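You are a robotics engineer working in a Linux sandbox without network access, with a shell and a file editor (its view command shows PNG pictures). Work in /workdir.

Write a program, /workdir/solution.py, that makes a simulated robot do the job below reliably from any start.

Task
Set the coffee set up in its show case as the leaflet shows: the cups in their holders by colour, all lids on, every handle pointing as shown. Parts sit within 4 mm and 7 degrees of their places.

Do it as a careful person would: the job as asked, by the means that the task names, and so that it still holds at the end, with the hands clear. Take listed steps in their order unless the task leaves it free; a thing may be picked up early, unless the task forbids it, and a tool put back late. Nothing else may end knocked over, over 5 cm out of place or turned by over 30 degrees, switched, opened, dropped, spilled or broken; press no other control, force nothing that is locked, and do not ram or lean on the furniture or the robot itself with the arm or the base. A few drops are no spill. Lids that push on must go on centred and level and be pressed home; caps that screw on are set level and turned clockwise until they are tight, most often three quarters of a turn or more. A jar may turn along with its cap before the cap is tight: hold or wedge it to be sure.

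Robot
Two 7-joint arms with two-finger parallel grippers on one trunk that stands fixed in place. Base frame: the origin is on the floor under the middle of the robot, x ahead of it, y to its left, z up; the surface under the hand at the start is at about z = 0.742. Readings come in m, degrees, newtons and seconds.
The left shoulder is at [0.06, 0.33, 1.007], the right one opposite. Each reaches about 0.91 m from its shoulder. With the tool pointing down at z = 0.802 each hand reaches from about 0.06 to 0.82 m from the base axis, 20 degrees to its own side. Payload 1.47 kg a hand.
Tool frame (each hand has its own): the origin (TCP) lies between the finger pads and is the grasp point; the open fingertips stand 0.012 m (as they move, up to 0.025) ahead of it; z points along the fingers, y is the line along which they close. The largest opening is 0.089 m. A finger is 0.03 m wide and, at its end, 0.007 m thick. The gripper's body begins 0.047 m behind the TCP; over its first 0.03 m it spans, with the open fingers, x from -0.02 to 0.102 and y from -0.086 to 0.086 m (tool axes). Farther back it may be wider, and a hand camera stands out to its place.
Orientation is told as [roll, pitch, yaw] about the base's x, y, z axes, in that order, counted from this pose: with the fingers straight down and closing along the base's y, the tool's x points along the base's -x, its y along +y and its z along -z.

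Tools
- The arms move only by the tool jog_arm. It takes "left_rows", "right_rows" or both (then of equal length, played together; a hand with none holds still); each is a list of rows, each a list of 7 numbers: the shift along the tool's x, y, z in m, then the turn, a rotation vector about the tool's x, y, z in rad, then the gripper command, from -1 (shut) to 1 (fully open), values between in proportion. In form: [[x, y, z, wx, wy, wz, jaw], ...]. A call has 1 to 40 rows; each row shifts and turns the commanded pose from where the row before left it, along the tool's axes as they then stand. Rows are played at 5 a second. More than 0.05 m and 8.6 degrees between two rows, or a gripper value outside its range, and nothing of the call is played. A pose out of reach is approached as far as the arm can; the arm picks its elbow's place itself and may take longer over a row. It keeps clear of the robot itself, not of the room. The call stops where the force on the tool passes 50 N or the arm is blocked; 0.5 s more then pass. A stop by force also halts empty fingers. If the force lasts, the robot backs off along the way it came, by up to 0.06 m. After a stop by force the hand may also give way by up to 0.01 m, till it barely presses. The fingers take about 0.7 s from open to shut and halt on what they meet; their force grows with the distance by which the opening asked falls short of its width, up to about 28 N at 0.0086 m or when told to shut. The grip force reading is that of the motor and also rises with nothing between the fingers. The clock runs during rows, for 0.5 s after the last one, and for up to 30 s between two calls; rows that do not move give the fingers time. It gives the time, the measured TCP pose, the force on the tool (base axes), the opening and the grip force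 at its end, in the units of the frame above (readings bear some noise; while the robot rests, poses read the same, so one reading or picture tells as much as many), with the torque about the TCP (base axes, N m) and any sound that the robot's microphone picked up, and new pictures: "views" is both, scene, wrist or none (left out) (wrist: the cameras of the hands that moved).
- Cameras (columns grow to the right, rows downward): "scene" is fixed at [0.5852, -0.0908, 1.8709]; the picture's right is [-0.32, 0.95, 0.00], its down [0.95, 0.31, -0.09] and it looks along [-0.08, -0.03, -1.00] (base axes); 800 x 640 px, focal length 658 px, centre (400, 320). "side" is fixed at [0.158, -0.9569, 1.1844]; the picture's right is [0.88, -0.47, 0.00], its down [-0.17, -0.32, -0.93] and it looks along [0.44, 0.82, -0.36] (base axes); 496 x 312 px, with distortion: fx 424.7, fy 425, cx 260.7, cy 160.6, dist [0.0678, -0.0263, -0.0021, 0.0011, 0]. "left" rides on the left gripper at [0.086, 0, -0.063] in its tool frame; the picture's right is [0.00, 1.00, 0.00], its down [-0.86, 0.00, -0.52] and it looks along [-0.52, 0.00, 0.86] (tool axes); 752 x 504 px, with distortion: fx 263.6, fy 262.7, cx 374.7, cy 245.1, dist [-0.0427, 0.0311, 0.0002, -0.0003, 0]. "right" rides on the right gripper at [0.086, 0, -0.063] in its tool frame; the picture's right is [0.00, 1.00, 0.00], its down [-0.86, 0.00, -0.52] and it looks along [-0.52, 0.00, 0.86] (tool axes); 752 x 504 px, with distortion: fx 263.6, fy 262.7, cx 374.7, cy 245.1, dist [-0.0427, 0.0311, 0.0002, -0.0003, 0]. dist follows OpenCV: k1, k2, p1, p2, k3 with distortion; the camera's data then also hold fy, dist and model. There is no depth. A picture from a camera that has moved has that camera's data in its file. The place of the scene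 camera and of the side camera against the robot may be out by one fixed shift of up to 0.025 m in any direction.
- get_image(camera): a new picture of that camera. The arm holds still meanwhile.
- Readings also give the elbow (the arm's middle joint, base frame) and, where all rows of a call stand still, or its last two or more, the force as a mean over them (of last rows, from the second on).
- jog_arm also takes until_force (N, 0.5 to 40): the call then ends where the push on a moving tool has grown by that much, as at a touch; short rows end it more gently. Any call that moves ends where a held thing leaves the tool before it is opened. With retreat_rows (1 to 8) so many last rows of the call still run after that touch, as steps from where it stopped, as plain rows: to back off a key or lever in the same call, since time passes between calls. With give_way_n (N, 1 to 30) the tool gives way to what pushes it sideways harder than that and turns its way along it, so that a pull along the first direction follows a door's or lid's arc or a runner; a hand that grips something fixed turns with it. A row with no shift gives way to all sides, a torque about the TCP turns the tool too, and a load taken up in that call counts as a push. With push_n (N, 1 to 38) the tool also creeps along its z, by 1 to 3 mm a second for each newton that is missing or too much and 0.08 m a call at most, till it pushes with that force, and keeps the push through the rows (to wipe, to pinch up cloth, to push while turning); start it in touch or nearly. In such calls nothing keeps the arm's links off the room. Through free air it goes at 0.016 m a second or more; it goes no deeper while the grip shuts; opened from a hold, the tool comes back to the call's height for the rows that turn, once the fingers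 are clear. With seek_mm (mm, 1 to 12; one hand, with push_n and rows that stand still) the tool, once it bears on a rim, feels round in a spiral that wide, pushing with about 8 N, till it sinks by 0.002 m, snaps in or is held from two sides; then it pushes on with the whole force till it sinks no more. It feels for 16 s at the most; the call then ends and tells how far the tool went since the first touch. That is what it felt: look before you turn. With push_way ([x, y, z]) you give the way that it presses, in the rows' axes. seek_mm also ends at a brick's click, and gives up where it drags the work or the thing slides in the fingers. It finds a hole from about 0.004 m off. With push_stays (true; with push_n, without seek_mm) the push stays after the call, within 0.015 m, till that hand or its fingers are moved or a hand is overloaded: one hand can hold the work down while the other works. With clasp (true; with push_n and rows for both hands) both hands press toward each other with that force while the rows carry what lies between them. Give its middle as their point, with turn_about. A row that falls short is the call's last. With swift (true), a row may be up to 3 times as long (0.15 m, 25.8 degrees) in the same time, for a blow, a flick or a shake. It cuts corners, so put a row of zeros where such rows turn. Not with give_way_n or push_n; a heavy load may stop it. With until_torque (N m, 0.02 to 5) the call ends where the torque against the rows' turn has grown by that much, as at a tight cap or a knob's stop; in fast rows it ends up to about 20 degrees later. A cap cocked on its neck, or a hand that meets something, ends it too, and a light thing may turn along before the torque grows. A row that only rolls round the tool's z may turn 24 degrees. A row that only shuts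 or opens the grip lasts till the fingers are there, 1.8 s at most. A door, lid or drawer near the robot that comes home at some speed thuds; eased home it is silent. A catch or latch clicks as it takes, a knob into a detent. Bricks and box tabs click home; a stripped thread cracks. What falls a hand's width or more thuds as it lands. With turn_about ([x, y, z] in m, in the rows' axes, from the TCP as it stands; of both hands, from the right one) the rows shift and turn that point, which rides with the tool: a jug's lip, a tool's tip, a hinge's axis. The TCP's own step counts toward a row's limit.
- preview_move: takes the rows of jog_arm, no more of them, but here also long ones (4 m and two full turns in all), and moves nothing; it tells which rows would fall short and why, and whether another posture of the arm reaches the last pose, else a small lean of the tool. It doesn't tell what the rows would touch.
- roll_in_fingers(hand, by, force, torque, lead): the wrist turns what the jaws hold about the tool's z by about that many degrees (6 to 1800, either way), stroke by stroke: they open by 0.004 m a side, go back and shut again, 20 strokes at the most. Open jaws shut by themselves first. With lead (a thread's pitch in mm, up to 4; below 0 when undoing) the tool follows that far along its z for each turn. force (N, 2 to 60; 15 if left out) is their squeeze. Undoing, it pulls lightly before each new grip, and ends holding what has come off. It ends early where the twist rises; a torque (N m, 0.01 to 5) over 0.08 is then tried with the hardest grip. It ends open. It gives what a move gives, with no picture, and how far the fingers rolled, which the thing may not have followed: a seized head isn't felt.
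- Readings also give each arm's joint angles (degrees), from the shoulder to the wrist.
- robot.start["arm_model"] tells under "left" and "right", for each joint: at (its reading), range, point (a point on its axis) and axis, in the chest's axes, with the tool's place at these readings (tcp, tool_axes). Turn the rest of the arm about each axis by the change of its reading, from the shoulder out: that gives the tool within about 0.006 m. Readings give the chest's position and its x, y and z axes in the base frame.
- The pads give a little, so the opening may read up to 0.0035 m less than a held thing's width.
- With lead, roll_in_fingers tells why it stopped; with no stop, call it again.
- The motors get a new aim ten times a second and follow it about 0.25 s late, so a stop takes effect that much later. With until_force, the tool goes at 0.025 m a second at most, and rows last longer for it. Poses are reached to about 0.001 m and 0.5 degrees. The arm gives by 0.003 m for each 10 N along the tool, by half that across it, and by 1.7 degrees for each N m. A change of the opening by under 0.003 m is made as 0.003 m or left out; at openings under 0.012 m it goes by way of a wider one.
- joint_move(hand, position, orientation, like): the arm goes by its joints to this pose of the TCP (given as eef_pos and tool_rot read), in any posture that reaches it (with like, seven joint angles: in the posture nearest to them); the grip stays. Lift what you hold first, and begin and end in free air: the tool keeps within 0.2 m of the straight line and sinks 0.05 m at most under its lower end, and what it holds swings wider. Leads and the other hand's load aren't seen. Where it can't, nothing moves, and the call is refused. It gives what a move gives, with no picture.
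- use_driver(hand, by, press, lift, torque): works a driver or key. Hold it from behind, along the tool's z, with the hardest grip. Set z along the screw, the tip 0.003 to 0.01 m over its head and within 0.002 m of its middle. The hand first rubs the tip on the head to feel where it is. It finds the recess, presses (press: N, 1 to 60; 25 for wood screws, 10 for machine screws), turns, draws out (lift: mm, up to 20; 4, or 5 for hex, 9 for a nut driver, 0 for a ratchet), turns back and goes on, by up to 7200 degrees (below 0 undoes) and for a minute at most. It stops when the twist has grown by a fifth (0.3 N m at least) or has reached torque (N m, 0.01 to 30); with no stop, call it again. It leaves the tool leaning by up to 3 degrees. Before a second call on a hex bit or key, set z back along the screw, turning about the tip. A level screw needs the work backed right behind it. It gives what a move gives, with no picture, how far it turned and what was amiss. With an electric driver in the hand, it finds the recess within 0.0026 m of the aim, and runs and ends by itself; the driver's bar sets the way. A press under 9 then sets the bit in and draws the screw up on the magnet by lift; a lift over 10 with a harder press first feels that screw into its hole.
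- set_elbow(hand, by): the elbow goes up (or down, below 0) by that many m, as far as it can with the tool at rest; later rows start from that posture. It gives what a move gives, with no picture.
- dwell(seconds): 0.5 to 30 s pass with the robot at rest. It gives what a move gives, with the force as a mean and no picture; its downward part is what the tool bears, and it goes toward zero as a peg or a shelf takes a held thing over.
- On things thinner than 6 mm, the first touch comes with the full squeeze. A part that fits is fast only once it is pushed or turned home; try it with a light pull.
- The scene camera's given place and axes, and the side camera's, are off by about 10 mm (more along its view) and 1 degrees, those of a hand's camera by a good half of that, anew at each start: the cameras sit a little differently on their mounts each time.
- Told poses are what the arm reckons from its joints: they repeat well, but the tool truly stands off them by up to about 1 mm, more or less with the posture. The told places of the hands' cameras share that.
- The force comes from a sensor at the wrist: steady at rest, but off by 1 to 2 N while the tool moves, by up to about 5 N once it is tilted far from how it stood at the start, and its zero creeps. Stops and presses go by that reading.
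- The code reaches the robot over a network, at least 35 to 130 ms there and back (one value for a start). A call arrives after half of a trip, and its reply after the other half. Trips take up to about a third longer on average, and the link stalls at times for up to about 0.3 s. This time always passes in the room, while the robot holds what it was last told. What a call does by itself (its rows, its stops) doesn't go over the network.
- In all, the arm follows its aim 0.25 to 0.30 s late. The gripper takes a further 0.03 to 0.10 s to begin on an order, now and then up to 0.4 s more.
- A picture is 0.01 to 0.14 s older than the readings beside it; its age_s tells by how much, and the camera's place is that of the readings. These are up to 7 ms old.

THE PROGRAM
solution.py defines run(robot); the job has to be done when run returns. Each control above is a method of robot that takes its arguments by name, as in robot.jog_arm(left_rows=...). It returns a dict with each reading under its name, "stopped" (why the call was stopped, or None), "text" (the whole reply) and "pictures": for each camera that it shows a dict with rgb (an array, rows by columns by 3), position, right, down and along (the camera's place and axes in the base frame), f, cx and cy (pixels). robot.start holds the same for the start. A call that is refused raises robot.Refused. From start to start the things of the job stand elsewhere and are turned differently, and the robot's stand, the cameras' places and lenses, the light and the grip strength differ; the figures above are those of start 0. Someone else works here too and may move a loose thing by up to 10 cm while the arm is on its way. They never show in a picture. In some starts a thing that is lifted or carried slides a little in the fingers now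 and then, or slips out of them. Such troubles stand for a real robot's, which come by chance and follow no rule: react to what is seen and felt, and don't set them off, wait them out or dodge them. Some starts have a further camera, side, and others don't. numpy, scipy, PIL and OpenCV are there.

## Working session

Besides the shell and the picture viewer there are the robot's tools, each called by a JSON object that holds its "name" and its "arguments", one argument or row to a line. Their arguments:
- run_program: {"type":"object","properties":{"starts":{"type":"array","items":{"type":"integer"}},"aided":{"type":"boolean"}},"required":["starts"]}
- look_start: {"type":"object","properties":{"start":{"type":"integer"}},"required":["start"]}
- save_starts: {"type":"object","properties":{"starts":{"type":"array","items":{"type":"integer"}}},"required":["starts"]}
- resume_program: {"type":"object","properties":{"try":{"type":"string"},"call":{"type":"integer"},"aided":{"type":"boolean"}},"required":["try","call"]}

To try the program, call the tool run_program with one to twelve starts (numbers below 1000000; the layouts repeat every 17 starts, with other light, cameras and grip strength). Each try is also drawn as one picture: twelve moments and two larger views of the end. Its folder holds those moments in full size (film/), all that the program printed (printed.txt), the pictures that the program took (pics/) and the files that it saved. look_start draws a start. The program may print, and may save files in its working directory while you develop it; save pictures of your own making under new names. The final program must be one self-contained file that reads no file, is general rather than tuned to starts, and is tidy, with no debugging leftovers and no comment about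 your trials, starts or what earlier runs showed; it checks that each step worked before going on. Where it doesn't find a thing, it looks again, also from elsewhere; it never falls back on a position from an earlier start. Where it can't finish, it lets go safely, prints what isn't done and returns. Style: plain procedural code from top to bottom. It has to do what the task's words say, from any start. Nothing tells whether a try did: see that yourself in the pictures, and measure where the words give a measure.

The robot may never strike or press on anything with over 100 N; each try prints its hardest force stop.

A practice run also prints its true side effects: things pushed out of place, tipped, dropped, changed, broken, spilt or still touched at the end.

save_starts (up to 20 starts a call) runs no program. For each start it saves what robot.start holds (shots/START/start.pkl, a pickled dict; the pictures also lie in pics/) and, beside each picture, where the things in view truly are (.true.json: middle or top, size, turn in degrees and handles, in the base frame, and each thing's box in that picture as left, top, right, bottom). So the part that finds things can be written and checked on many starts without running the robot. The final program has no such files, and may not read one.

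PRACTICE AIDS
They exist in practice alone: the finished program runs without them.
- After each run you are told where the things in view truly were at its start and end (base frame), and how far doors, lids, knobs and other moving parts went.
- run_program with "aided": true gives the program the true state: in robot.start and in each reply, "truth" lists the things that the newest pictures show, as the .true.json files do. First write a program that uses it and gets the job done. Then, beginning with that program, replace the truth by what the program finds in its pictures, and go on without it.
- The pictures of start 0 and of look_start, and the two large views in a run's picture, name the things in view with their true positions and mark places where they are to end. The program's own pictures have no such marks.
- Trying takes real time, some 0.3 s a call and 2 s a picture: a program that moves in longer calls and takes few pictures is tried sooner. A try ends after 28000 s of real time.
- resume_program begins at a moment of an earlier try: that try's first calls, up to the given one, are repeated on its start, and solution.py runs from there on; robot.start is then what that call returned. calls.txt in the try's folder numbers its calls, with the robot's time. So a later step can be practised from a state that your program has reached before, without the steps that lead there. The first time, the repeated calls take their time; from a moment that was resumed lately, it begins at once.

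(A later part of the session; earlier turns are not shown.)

{"name": "run_program", "arguments": {
  "starts": [0],
  "aided": true
}}

```text
start 0: the program ran to its end; ended at 50 s after 32 calls; force stops 0; side effects: none; picture: runs/002_start0/film.png
truly, at the start (base frame, m): copper cup holder middle [0.426, -0.118, 0.764], turned 124.0 degrees; blue china cup middle [0.756, -0.317, 0.762], turned -77.0 degrees; copper cup lid middle [0.515, -0.452, 0.762], turned 152.0 degrees; copper cup holder middle [0.64, 0.117, 0.764], turned -97.0 degrees; red china cup middle [0.489, -0.242, 0.762], turned -170.0 degrees; copper cup lid middle [0.612, -0.465, 0.762], turned -72.0 degrees; copper cup holder middle [0.787, 0.127, 0.764], turned -63.0 degrees; green china cup middle [0.616, -0.36, 0.762], turned 116.0 degrees; copper cup lid middle [0.747, -0.524, 0.762], turned 138.0 degrees; tinned sweet bowl middle [0.519, 0.16, 0.765], turned 39.0 degrees; tinned bowl lid middle [0.624, -0.573, 0.762], turned 17.0 degrees; long-handled coffee pot middle [0.661, 0.329, 0.787], turned 170.0 degrees; velvet-lined show case middle [0.667, -0.113, 0.754], turned -88.0 degrees
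truly, at the end (base frame, m): copper cup holder middle [0.426, -0.118, 0.764], turned 124.0 degrees; blue china cup middle [0.756, -0.317, 0.762], turned -77.0 degrees; copper cup lid middle [0.515, -0.452, 0.762], turned 152.0 degrees; copper cup holder middle [0.64, 0.117, 0.764], turned -97.0 degrees; red china cup middle [0.489, -0.242, 0.762], turned -170.0 degrees; copper cup lid middle [0.612, -0.465, 0.762], turned -72.0 degrees; copper cup holder middle [0.787, 0.127, 0.764], turned -63.0 degrees; green china cup middle [0.616, -0.36, 0.762], turned 116.0 degrees; copper cup lid middle [0.747, -0.524, 0.762], turned 138.0 degrees; tinned sweet bowl middle [0.519, 0.16, 0.765], turned 39.0 degrees; tinned bowl lid middle [0.624, -0.573, 0.762], turned 17.0 degrees; long-handled coffee pot middle [0.661, 0.329, 0.787], turned 170.0 degrees; velvet-lined show case middle [0.667, -0.113, 0.754], turned -88.0 degrees
eet bowl', 'centre': [0.519, 0.16, 0.765], 'size': [0.059, 0.059, 0.046], 'yaw': 39.0, 'tilt': 0, 'foot_top_z': [0.742, 0.788]}, {'name': 'tinned bowl lid', 'centre': [0.624, -0.573, 0.762], 'size': [0.059, 0.059, 0.04], 'yaw': 17.0, 'tilt': 0, 'foot_top_z': [0.742, 0.782]}, {'name': 'long-handled coffee pot', 'centre': [0.661, 0.329, 0.787], 'size': [0.145, 0.058, 0.091], 'yaw': 170.0, 'tilt': 0, 'foot_top_z': [0.742, 0.832]}], 'pictures': {}}
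t: 30.5
left_eef_pos: [0.4205, 0.1927, 1.0678]
left_tool_rot: [-0.1, -0.1, -0.1]
left_force: [0.1, -0.2, -0.1]
left_torque: [0.04, 0.02, 0.0]
left_opening: 0.0887
left_grasp_force: 0.1
left_joint angles: [72.2, -25.8, -41.1, 118.2, -16.7, 82.0, -143.6]
left_elbow: [0.065, 0.428, 1.288]
right_eef_pos: [0.2994, -0.6998, 0.9995]
right_tool_rot: [-0.1, 0.0, 179.9]
right_force: [0.1, 0.0, -0.2]
right_torque: [0.01, 0.01, 0.0]
right_opening: 0.0887
right_grasp_force: 0.1
right_joint angles: [-65.2, -6.7, 7.7, 118.8, 1.0, 67.8, -57.8]
right_elbow: [0.074, -0.3429, 1.3041]
chest position: [-0.0, -0.0001, 1.0071]
chest axes: [[1.0, 0.0, 0.0], [0.0, 1.0, 0.0], [0.0, 0.0, 1.0]]
0.5 31.7 0.0667 0.0
0 32.8 0.044 0.1
-0.5 33.8 0.022 0.1
-0.8 34.9 0.0081 0.1
-1 35.9 0.0 22.6
left 6 t 38.4 err [ 0.6  0.2 -0.3] [0.19 0.12 0.2 ] None [141.5, -30.7, -117.1, 120.5, -36.3, 50.7, -164.0] [-0.1, 0.1, 0.2] 1.64
left 4 t 40.0 err [-0.9  0.   0.4] [-0.31 -0.17  0.02] None [130.8, -19.0, -121.9, 143.6, -62.4, 5.9, -144.6] [-0.7, -0.2, 0.1] 1.19
left 4 t 41.4 err [ 0.8 -1.  -0.3] [-0.09  0.05 -0.1 ] None [128.8, -35.2, -103.2, 112.3, -38.4, 64.5, -168.4] [-0.1, 0.0, 0.0] 0.64
left 3 t 42.6 err [-0.7  0.4  0.5] [0.18 0.13 0.03] None [143.8, -45.0, -119.0, 111.3, -60.2, 36.6, -152.7] [-0.9, -0.2, 0.4] 1.12
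left 3 t 44.0 err [ 0.4 -0.5 -0.6] [-0.14 -0.04 -0.  ] None [154.9, -46.1, -111.5, 81.9, -42.8, 80.4, -166.0] [-0.1, -0.2, 0.2] 0.61
left 8 t 46.2 err [ -59.  -145.6   14.3] [ 0.13 -0.06 44.3 ] None [150.6, -83.1, -69.1, 78.1, -87.4, 111.9, -175.2] [-0.1, 0.2, -0.1] 1.56
left 6 t 47.8 err [ -58.4 -144.    64.2] [ 0.13 -0.06 44.3 ] None [150.6, -83.1, -69.1, 78.0, -87.4, 111.9, -175.4] [0.0, 0.3, -0.1] 1.19
left 6 t 48.6 err [ -58.5 -223.1   64.2] [ 0.13 -0.06 44.3 ] None [150.6, -83.1, -69.1, 78.0, -87.4, 111.9, -175.4] [0.1, 0.2, -0.1] 0.37
left 7 t 49.5 err [ -58.4 -213.1  114.2] [33.35 13.47 42.91] None [150.6, -83.1, -69.1, 78.0, -87.4, 111.9, -175.4] [0.2, 0.0, -0.2] 1.08
dict_keys(['stopped', 'text', 'taken', 'truth', 'pictures']) taken
```

```bash
cd /workdir/runs/002_start0; ls . pics | tr '\n' ' '; cut -c1-420 printed.txt | head -42; head -5 calls.txt | cut -c1-300
```

```text
.: calls.txt film film.png pics printed.txt solution.py  pics: 000_left.json 000_left.png 000_right.json 000_right.png 000_scene.json 000_scene.png 000_side.json 000_side.png 001_right.json 001_right.png 002_right.json 002_right.png 003_right.json 003_right.png 005_right.json 005_right.png 006_right.json 006_right.png 007_right.json 007_right.png 009_right.json 009_right.png 010_right.json 010_right.png 011_right.json 011_right.png 013_right.json 013_right.png 014_right.json 014_right.png 014_scene.json 014_scene.png 017_right.json 017_right.png 019_right.json 019_right.png 022_right.json 022_right.png 024_right.json 024_right.png 025_right.json 025_right.png 026_right.json 026_right.png 027_right.json 027_right.png 028_left.json 028_left.png 030_left.json 030_left.png 032_left.json 032_left.png 035_left.json 035_left.png 036_left.json 036_left.png 038_left.json 038_left.png 038_scene.json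 038_scene.png 039_side.json 039_side.png [{'name': 'copper cup holder', 'centre': [0.426, -0.118, 0.764], 'size': [0.075, 0.054, 0.044], 'yaw': 124.0, 'tilt': 0, 'foot_top_z': [0.742, 0.786]}, {'name': 'blue china cup', 'centre': [0.756, -0.317, 0.762], 'size': [0.045, 0.045, 0.04], 'yaw': -77.0, 'tilt': 0, 'foot_top_z': [0.742, 0.782]}]
right 4 t 1.4 err [1.1 0.2 0.7] [-0.1   0.3  -0.03] None [43.2, 11.0, -22.7, 106.4, -1.4, 49.7, -157.8] [0.1, 0.0, 0.3] 1.15
t: 1.4
left_eef_pos: [0.4205, 0.1927, 1.0679]
left_tool_rot: [-0.1, -0.1, -0.1]
left_force: [-0.2, 0.1, 0.0]
left_torque: [-0.02, -0.03, -0.01]
left_opening: 0.0887
left_grasp_force: 0.0
left_joint angles: [72.3, -25.8, -41.1, 118.2, -16.8, 82.0, -143.6]
left_elbow: [0.065, 0.428, 1.288]
right_eef_pos: [0.6011, -0.1298, 0.9807]
right_tool_rot: [-0.1, -14.7, 0.0]
right_force: [0.1, 0.0, 0.3]
right_torque: [0.0, 0.01, 0.0]
right_opening: 0.0887
right_grasp_force: 0.1
right_joint angles: [43.2, 11.0, -22.7, 106.4, -1.4, 49.7, -157.8]
right_elbow: [0.1491, -0.2741, 1.2849]
right joints allow a turn about the tool's z of: [360.0, -20.0]
chest position: [-0.0, -0.0001, 1.0071]
chest axes: [[1.0, 0.0, 0.0], [0.0, 1.0, 0.0], [0.0, 0.0, 1.0]]
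dict_keys(['stopped', 'text', 't', 'left_eef_pos', 'left_tool_rot', 'left_force', 'left_torque', 'left_opening', 'left_grasp_force', 'left_joint angles', 'left_elbow', 'right_eef_pos', 'right_tool_rot', 'right_force', 'right_torque', 'right_opening', 'right_grasp_force', 'right_joint angles', 'right_elbow', "right joints allow a turn about the tool's z of", 'chest position', 'chest axes', 'truth', 'pictures'])
right 5 t 3.8 err [-0.4 -0.4  0.9] [-0.16 -0.3  -0.02] None [34.2, 38.6, -21.9, 86.0, 3.6, 24.1, -162.1] [-0.1, -0.1, -0.2] 1.39
right 2 t 5.0 err [-1.2  0.8  0. ] [0.41 0.2  0.09] None [37.1, 52.2, -22.7, 71.2, 5.8, 26.9, -156.5] [0.3, 0.0, -0.4] 0.86
right 3 t 7.1 err [ 0.5  2.2 -0.1] [-0.09 -0.1  -0.05] None [18.8, 45.8, -8.4, 80.3, -3.1, 24.9, -163.1] [-0.1, 0.1, -0.2] 1.31
right 4 t 9.4 err [ 0.6 -2.3 -0.1] [ 0.1 -0.1  0.1] None [20.1, 40.7, -1.1, 76.7, 0.8, 62.5, -161.2] [0.0, 0.1, -0.2] 1.42
right 6 t 12.0 err [0.4 1.4 0.8] [ 0.  -0.1  0. ] None [28.6, 0.3, 1.7, 135.7, -0.1, 44.0, -149.7] [-0.2, -0.1, -0.1] 2.88
right 2 t 13.2 err [-0.1 -0.6 -0.8] [-0.1  0.   0. ] None [28.2, 6.7, 1.8, 138.2, -0.5, 35.1, -149.6] [-0.2, 0.1, -0.2] 0.99
right 4 t 15.4 err [-0.3  0.4  0.4] [ 0.  -0.1  0. ] None [16.7, 7.6, -5.0, 134.7, 1.0, 37.7, -169.1] [-0.1, 0.1, 0.0] 1.43
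right 5 t 17.1 err [-0.6 -0.9  0.7] [-0.04  0.14 -0.1 ] None [4.8, 13.6, -20.1, 127.3, 7.1, 40.2, -170.1] [0.0, 0.1, 0.1] 1.14
right 1 t 18.7 err [-0.3 -0.7 -0.2] [-0.17  0.1  -0.1 ] None [3.5, 18.4, -18.4, 128.1, 9.8, 34.9, -172.0] [0.0, 0.0, 0.0] 1.07
right 4 t 20.9 err [-0.2 -1.5 -0.3] [ 0.08 -0.05  0.34] None [22.0, 13.1, -36.5, 148.0, -11.1, -2.7, -151.3] [0.0, -0.6, -0.1] 1.79
right 4 t 23.1 err [ 0.7  2.4 -0.5] [-0.04  0.14 -0.1 ] None [6.9, 10.3, -22.0, 126.0, 5.4, 44.6, -168.6] [0.0, 0.2, 0.0] 0.82
right 4 t 24.8 err [-0.4 -0.8  0.6] [ 0.01 -0.14 -0.1 ] None [-5.5, 36.5, -23.1, 88.5, 16.0, 58.1, -172.9] [0.2, 0.0, 0.4] 0.65
right 2 t 25.9 err [-0.2  0.5 -0.6] [ 0.06  0.08 -0.1 ] None [-9.8, 40.9, -16.9, 90.6, 14.2, 50.7, -171.7] [0.0, 0.0, 0.1] 1.01
right 4 t 27.4 err [-0.9 -0.6 -0.3] [-0.01  0.14 -0.1 ] None [-10.5, 30.3, -17.5, 79.9, 9.2, 71.3, -168.6] [0.2, -0.2, -0.6] 1.11
{'stopped': None, 'text': 'right hand would fall short: row 1 (row 1: the arm is stretched; short by 0.214 m and 0.0 degrees; no clear posture reaches the last pose from here)', 'right hand would fall short': 'row 1 (row 1: the arm is stretched; short by 0.214 m and 0.0 degrees; no clear posture reaches the last pose from here)', 'truth': [{'name': 'copper cup holder', 'centre': [0.426, -0.118, 0.764], 'size': [0.075
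t: 30.5
left_eef_pos: [0.4205, 0.1927, 1.0678]
left_tool_rot: [-0.1, -0.1, -0.1]
left_force: [0.1, -0.2, -0.1]
1 1.4 s jog_arm
2 3.8 s jog_arm
3 5.0 s jog_arm
4 7.1 s jog_arm
5 9.4 s jog_arm
```

View /workdir/runs/002_start0/film.png

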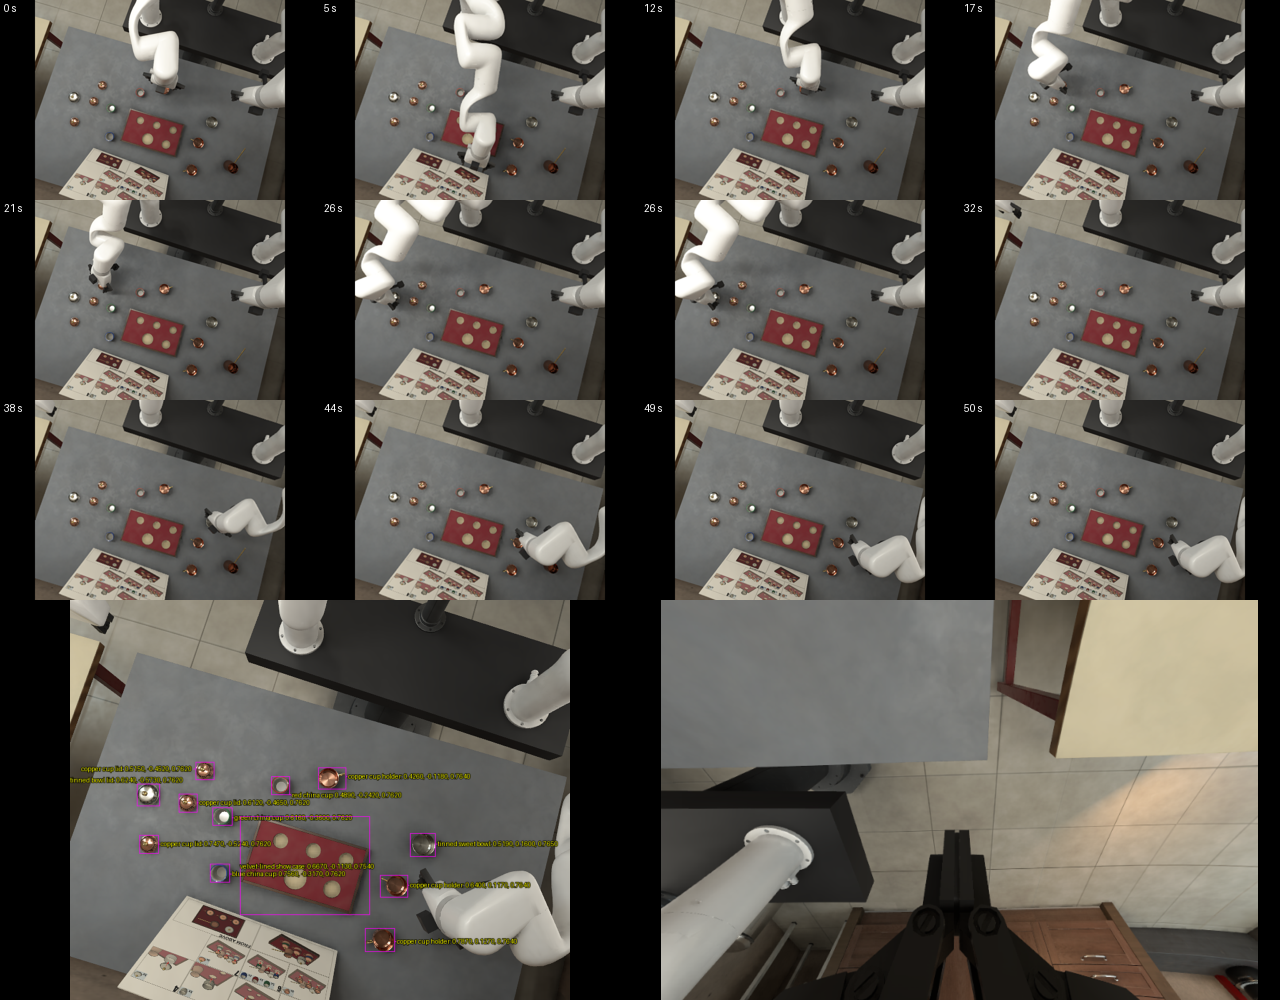

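```bash
cd /workdir; cat > mont.py <<'E'
import sys,cv2,numpy as np
def mont(files,out,cols=2,scale=1,crop=None):
    ims=[]
    for f in files:
        im=cv2.imread(f) if isinstance(f,str) else f
        if crop: im=im[crop[1]:crop[3],crop[0]:crop[2]]
        im=cv2.resize(im,None,fx=scale,fy=scale,interpolation=cv2.INTER_CUBIC if scale>1 else cv2.INTER_AREA)
        if isinstance(f,str): cv2.putText(im,f.split('/')[-1][:-4],(5,15),0,.5,(0,255,255),1)
        ims.append(im)
    h=max(i.shape[0] for i in ims); w=max(i.shape[1] for i in ims)
    rows=-(-len(ims)//cols); M=np.zeros((rows*h,cols*w,3),np.uint8)
    for k,i in enumerate(ims): M[k//cols*h:k//cols*h+i.shape[0],k%cols*w:k%cols*w+i.shape[1]]=i
    cv2.imwrite(out,M)
if __name__=='__main__':
    d,out,cols,scale,crop=sys.argv[1:6]
    mont([f'{d}/{n}.png' for n in sys.argv[6:]],out,int(cols),float(scale),eval(crop))
E
python3 mont.py runs/002_start0/pics v/a.jpg 2 1.2 None 002_right 003_right; python3 mont.py runs/002_start0/pics v/b.jpg 4 1.3 "(200,120,560,440)" 009_right 010_right 013_right 014_right 017_right 028_left 030_left 032_left
```

```text
(no output)
```

View /workdir/v/a.jpg

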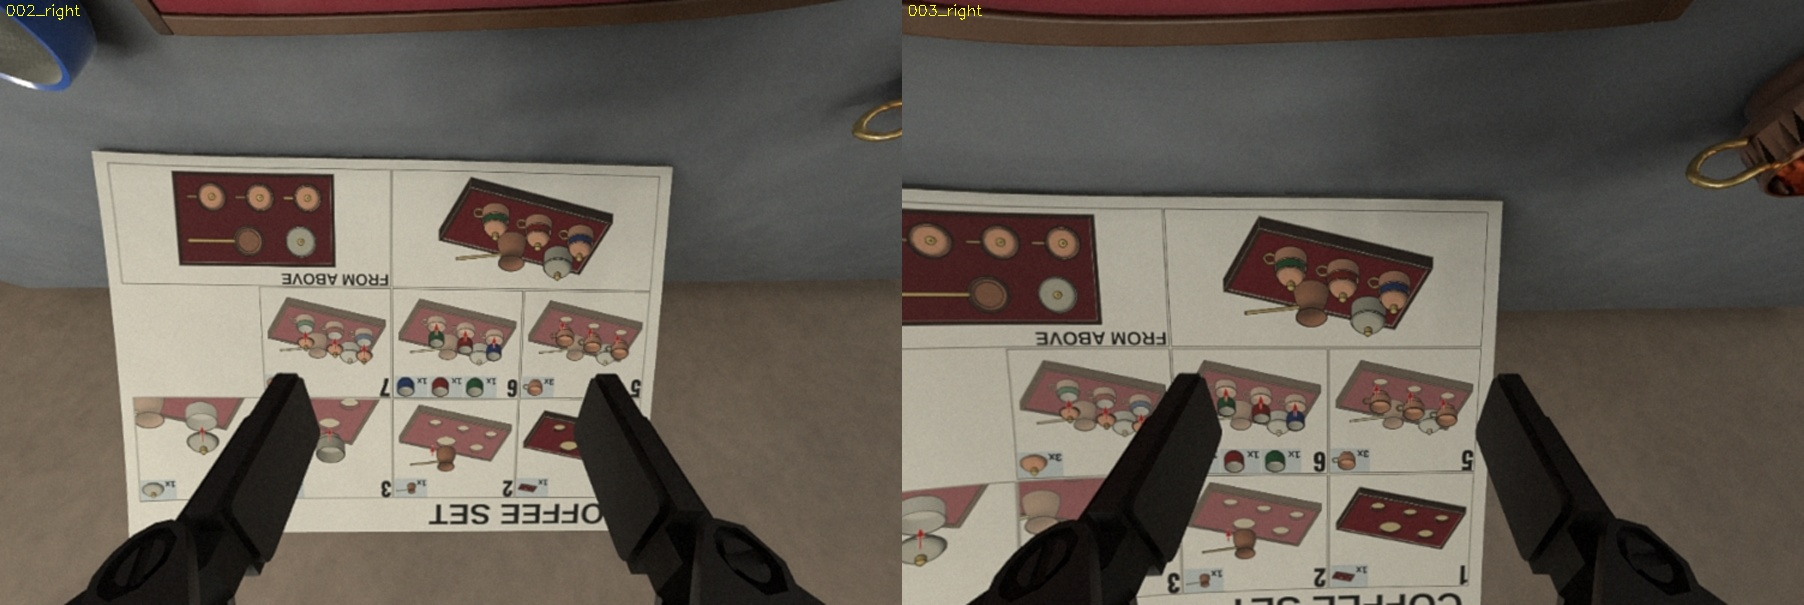

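View /workdir/v/b.jpg

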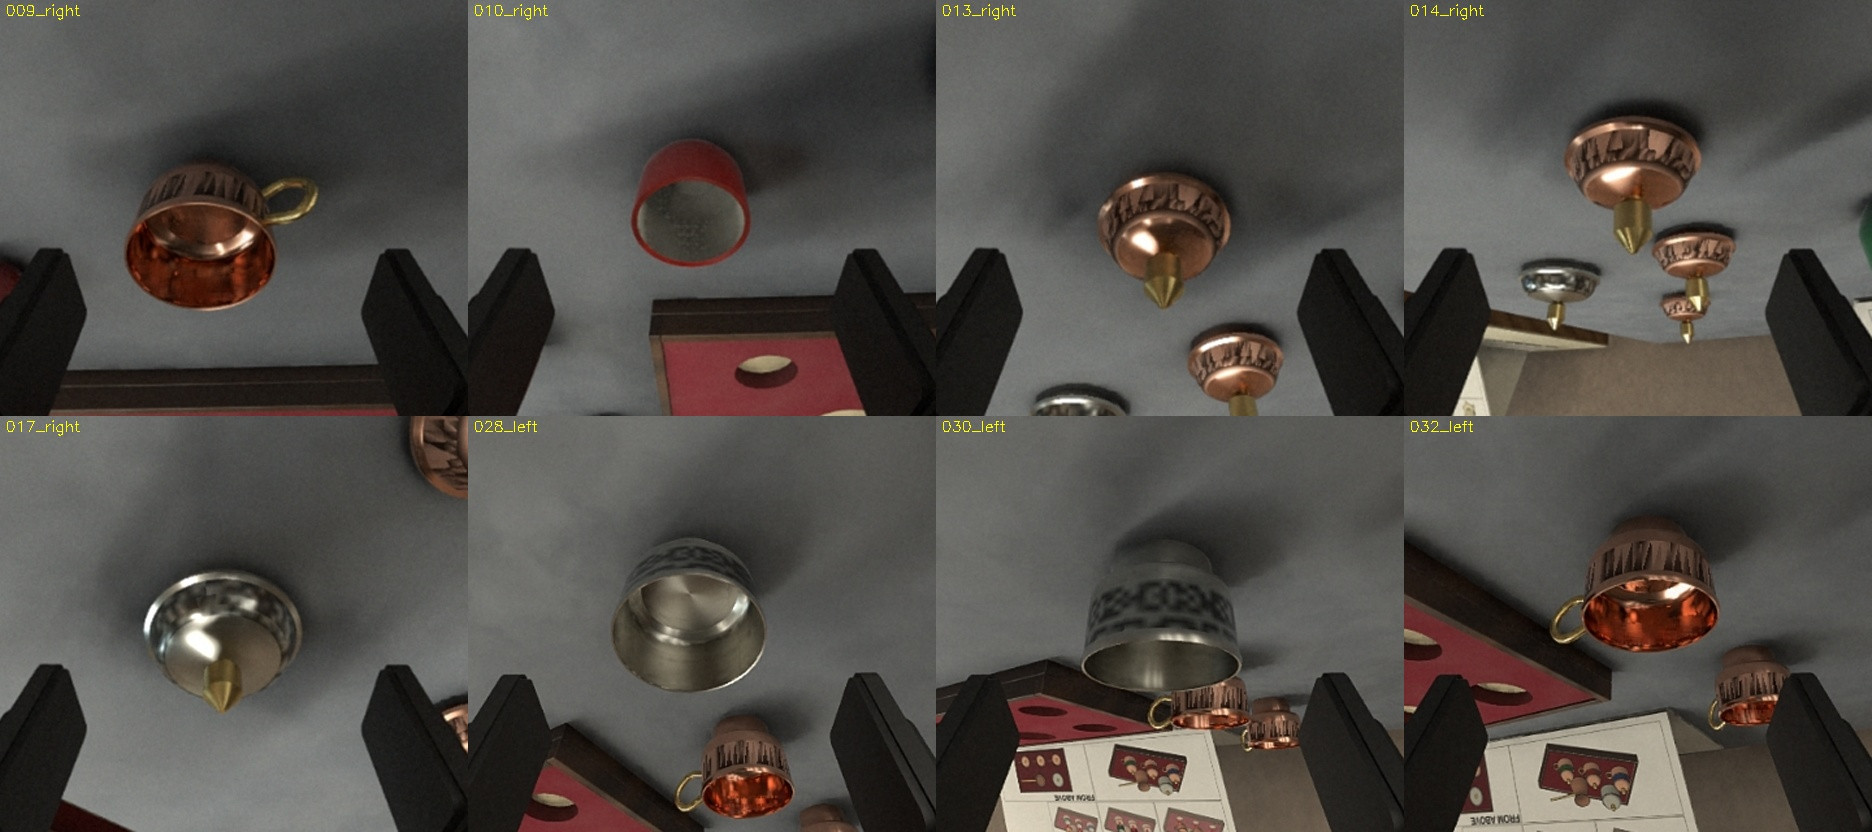

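```bash
cd /workdir; python3 mont.py runs/002_start0/pics v/a.jpg 2 1 None 001_right 006_right 019_right 025_right
```

```text
(no output)
```

View /workdir/v/a.jpg

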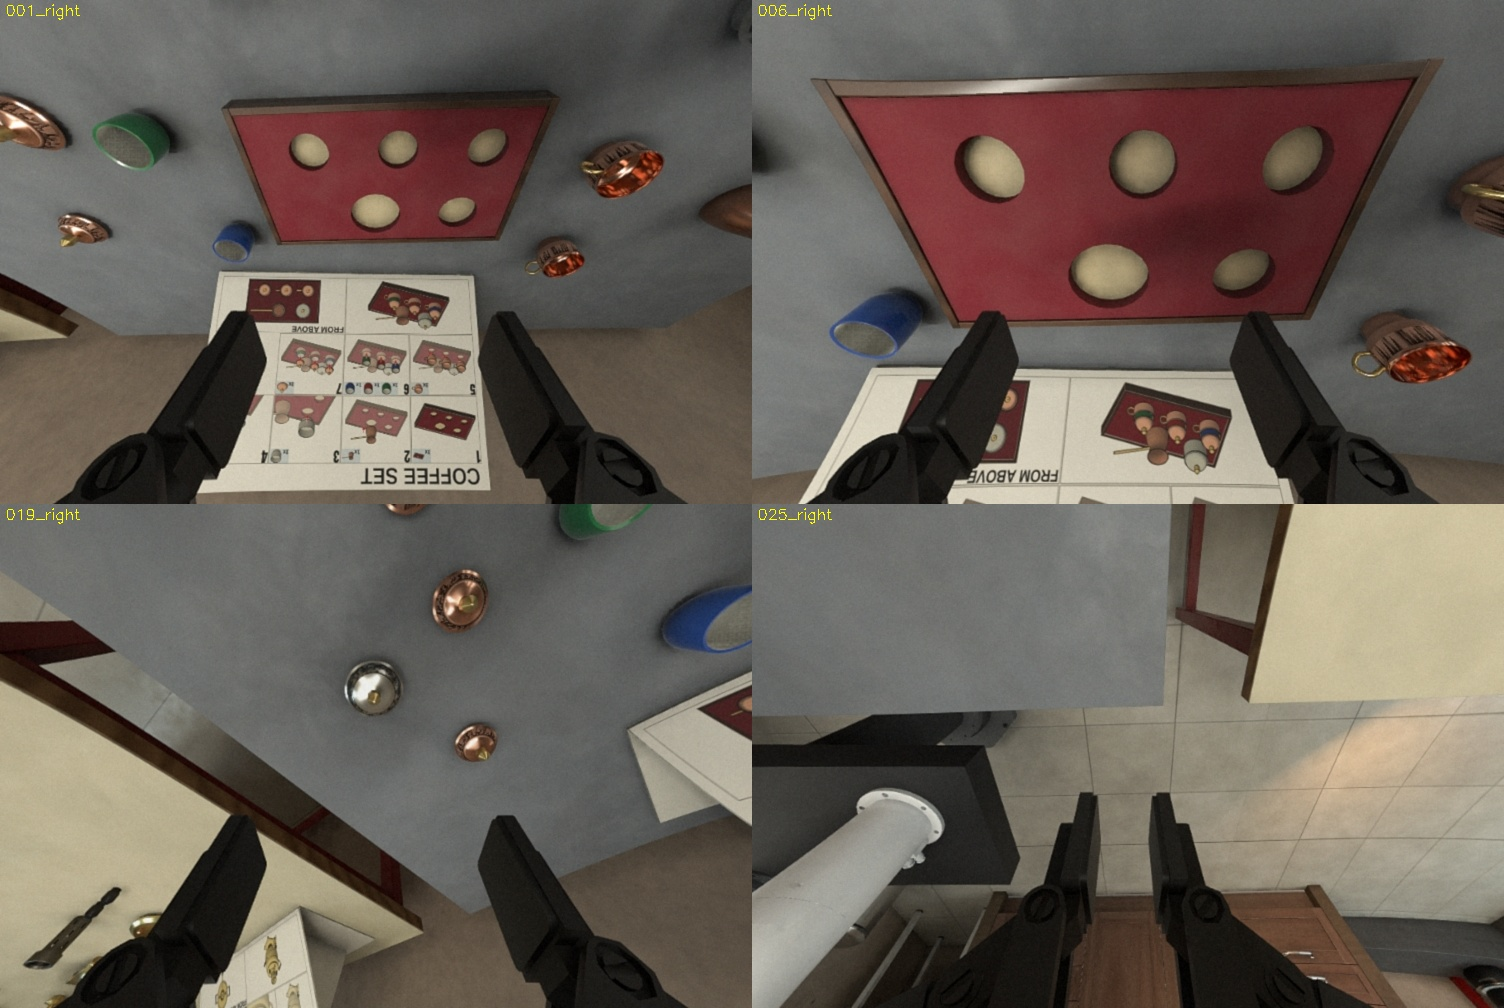

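```bash
cd /workdir; mkdir -p dev; cat > dev/k0.py <<'E'
import numpy as np, pickle, time
from scipy.spatial.transform import Rotation as Rot
R0=np.diag([-1.,1,-1])
S={'log':[]}
SH={'left':np.array([.06,.33,1.007]),'right':np.array([.06,-.33,1.007])}
def unit(v): return v/np.linalg.norm(v,axis=-1,keepdims=True)
def posture(h,p,R):
    L1,L2=.2977,.3512
    z=R[:,2]; F=np.array(p)-.247*z-SH[h]
    u=F*[1,1,0]
    for _ in range(12):
        u=unit(u-(u@z)*z)
        d=F-.076*u; D0=np.linalg.norm(d); D=min(D0,L1+L2-1e-6)
        az=np.arctan2(d[1],d[0]); el=np.arcsin(d[2]/D0)
        a=np.arccos((L1**2+D*D-L2**2)/(2*L1*D)); b=np.arccos((L2**2+D*D-L1**2)/(2*L2*D))
        e=el-b-np.radians(12.75)
        f=np.array([np.cos(e)*np.cos(az),np.cos(e)*np.sin(az),np.sin(e)]); u=f
    u=unit(u-(u@z)*z); n=np.array([-np.sin(az),np.cos(az),0]); j6=np.cross(u,z)
    q=np.degrees([az,np.pi/2-el-a-np.radians(10.16),0,a+b+np.radians(22.91),np.arctan2(np.cross(n,j6)@f,n@j6),np.arccos(f@z),np.arctan2(np.cross(u,R[:,0])@z,u@R[:,0])])
    if h=='left': q[::2]*=-1
    return q,D0
def pose(h):
    r=S['r']
    return np.array(r[h+'_eef_pos']), Rot.from_euler('xyz',r[h+'_tool_rot'],degrees=True).as_matrix()@R0
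def ori(yaw,tilt=0,az=0):
    a=np.radians(az)
    return Rot.from_rotvec(np.radians(tilt)*np.array([np.sin(a),-np.cos(a),0])).as_matrix()@Rot.from_euler('z',yaw,degrees=True).as_matrix()@R0
def go(robot,h,p,R,jaw=1,**kw):
    p0,Rr=pose(h); p=np.array(p,float)
    w=Rot.from_matrix(Rr.T@R).as_rotvec()
    n=int(max(1,np.ceil(np.linalg.norm(p-p0)/.045),np.ceil(np.degrees(np.linalg.norm(w))/8)))
    rows=[]
    for i in range(n):
        Ri=Rr@Rot.from_rotvec(w*i/n).as_matrix()
        rows.append([*map(float,Ri.T@(p-p0)/n),*map(float,w/n),jaw])
    rows.append([0,0,0,0,0,0,jaw])
    t=time.time()
    S['r']=r=robot.jog_arm(**{h+'_rows':rows},**kw)
    p1,R1=pose(h)
    print(h,n,'t',r['t'],'err',np.round((p1-p)*1e3,1),np.round(np.degrees(Rot.from_matrix(R1@R.T).as_rotvec()),2),r['stopped'],r[h+'_joint angles'],r[h+'_force'],r[h+'_opening'],round(time.time()-t,2))
    return r
def jm(robot,h,p,R):
    q,D=posture(h,p,R); t=time.time()
    try:
        S['r']=r=robot.joint_move(hand=h,position=[float(x) for x in p],orientation=Rot.from_matrix(R@R0).as_euler('xyz',degrees=True).tolist(),like=np.clip(q,-175,175).tolist())
    except robot.Refused as e:
        print('REFUSED',h,np.round(p,3),q.round(),round(D,4),e); return False
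    p1,R1=pose(h)
    print('jm',h,r['t'],'err',np.round((p1-p)*1e3,1),r['stopped'],q.round(),r[h+'_joint angles'],round(D,4),round(time.time()-t,2))
    return True
def snap(robot,h,tag):
    S['r']=robot.dwell(seconds=.5)
    pic=robot.get_image(camera=h)['pictures'][h]
    S['log'].append(dict(tag=tag,h=h,pic=pic,r={k:v for k,v in S['r'].items() if k!='pictures'}))
def aim(target,R,dist):
    return np.array(target)-R@(np.array([.086,0,-.063])+dist*unit(np.array([-.35,0,.94])))
E
cat dev/k0.py > solution.py; cat >> solution.py <<'E'
def run(robot):
    S['r']=robot.start
    T=robot.start['truth']
    c=np.array([t for t in T if 'case' in t['name']][0]['centre'])
    park={'left':([.3,.62,1.05],ori(-130)),'right':([.3,-.7,1.05],ori(130))}
    jm(robot,'left',*park['left'])
    for h in ('right','left'):
        az=np.degrees(np.arctan2(*(c-SH[h])[1::-1]))
        for yaw,tilt,taz,dist in [(-160,10,0,.27),(-160,30,0,.25),(-120,25,40,.25),(-90,30,0,.22),(-60,25,-40,.24),(0,25,0,.27),(0,45,0,.22),(60,25,40,.24),(90,30,0,.22),(120,25,-40,.25),(160,0,0,.3),(160,0,0,.2)]:
            R=ori(az+180+yaw,tilt,az+taz); p=aim(c,R,dist)
            p[2]=max(p[2],.89)
            while posture(h,p,R)[1]>.63: p-=.01*unit((p-SH[h])*[1,1,0])
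            if jm(robot,h,p,R): snap(robot,h,'case')
        p,R=pose(h); go(robot,h,p+[0,0,.08],R)
        R=ori(90); p=np.array([.3,SH[h][1]*.4,.93])
        jm(robot,h,p,R)
        for j in [1,.5,0,-.5,-.8]:
            go(robot,h,p,R,j); go(robot,h,p,R,j); snap(robot,h,'finger')
        go(robot,h,p,R,1)
        jm(robot,h,*park[h])
    pickle.dump((S['log'],T),open('log.pkl','wb'))
    h='right'
    for tilt in (20,35,50):
      for Dw in (.635,.642,.646,.648):
        R=ori(170,tilt,-10); p=np.array([1.0,-.5,.9])
        while posture(h,p,R)[1]>Dw: p-=.0005*unit((p-SH[h])*[1,1,0])
        p0,Rr=pose(h)
        if Dw==.635: jm(robot,h,p,R)
        else: print(Dw,end=' '); go(robot,h,p,R)
    jm(robot,h,[.5,-.5,1],ori(180))
    jm(robot,h,p,R)
E
```

```text
(no output)
```

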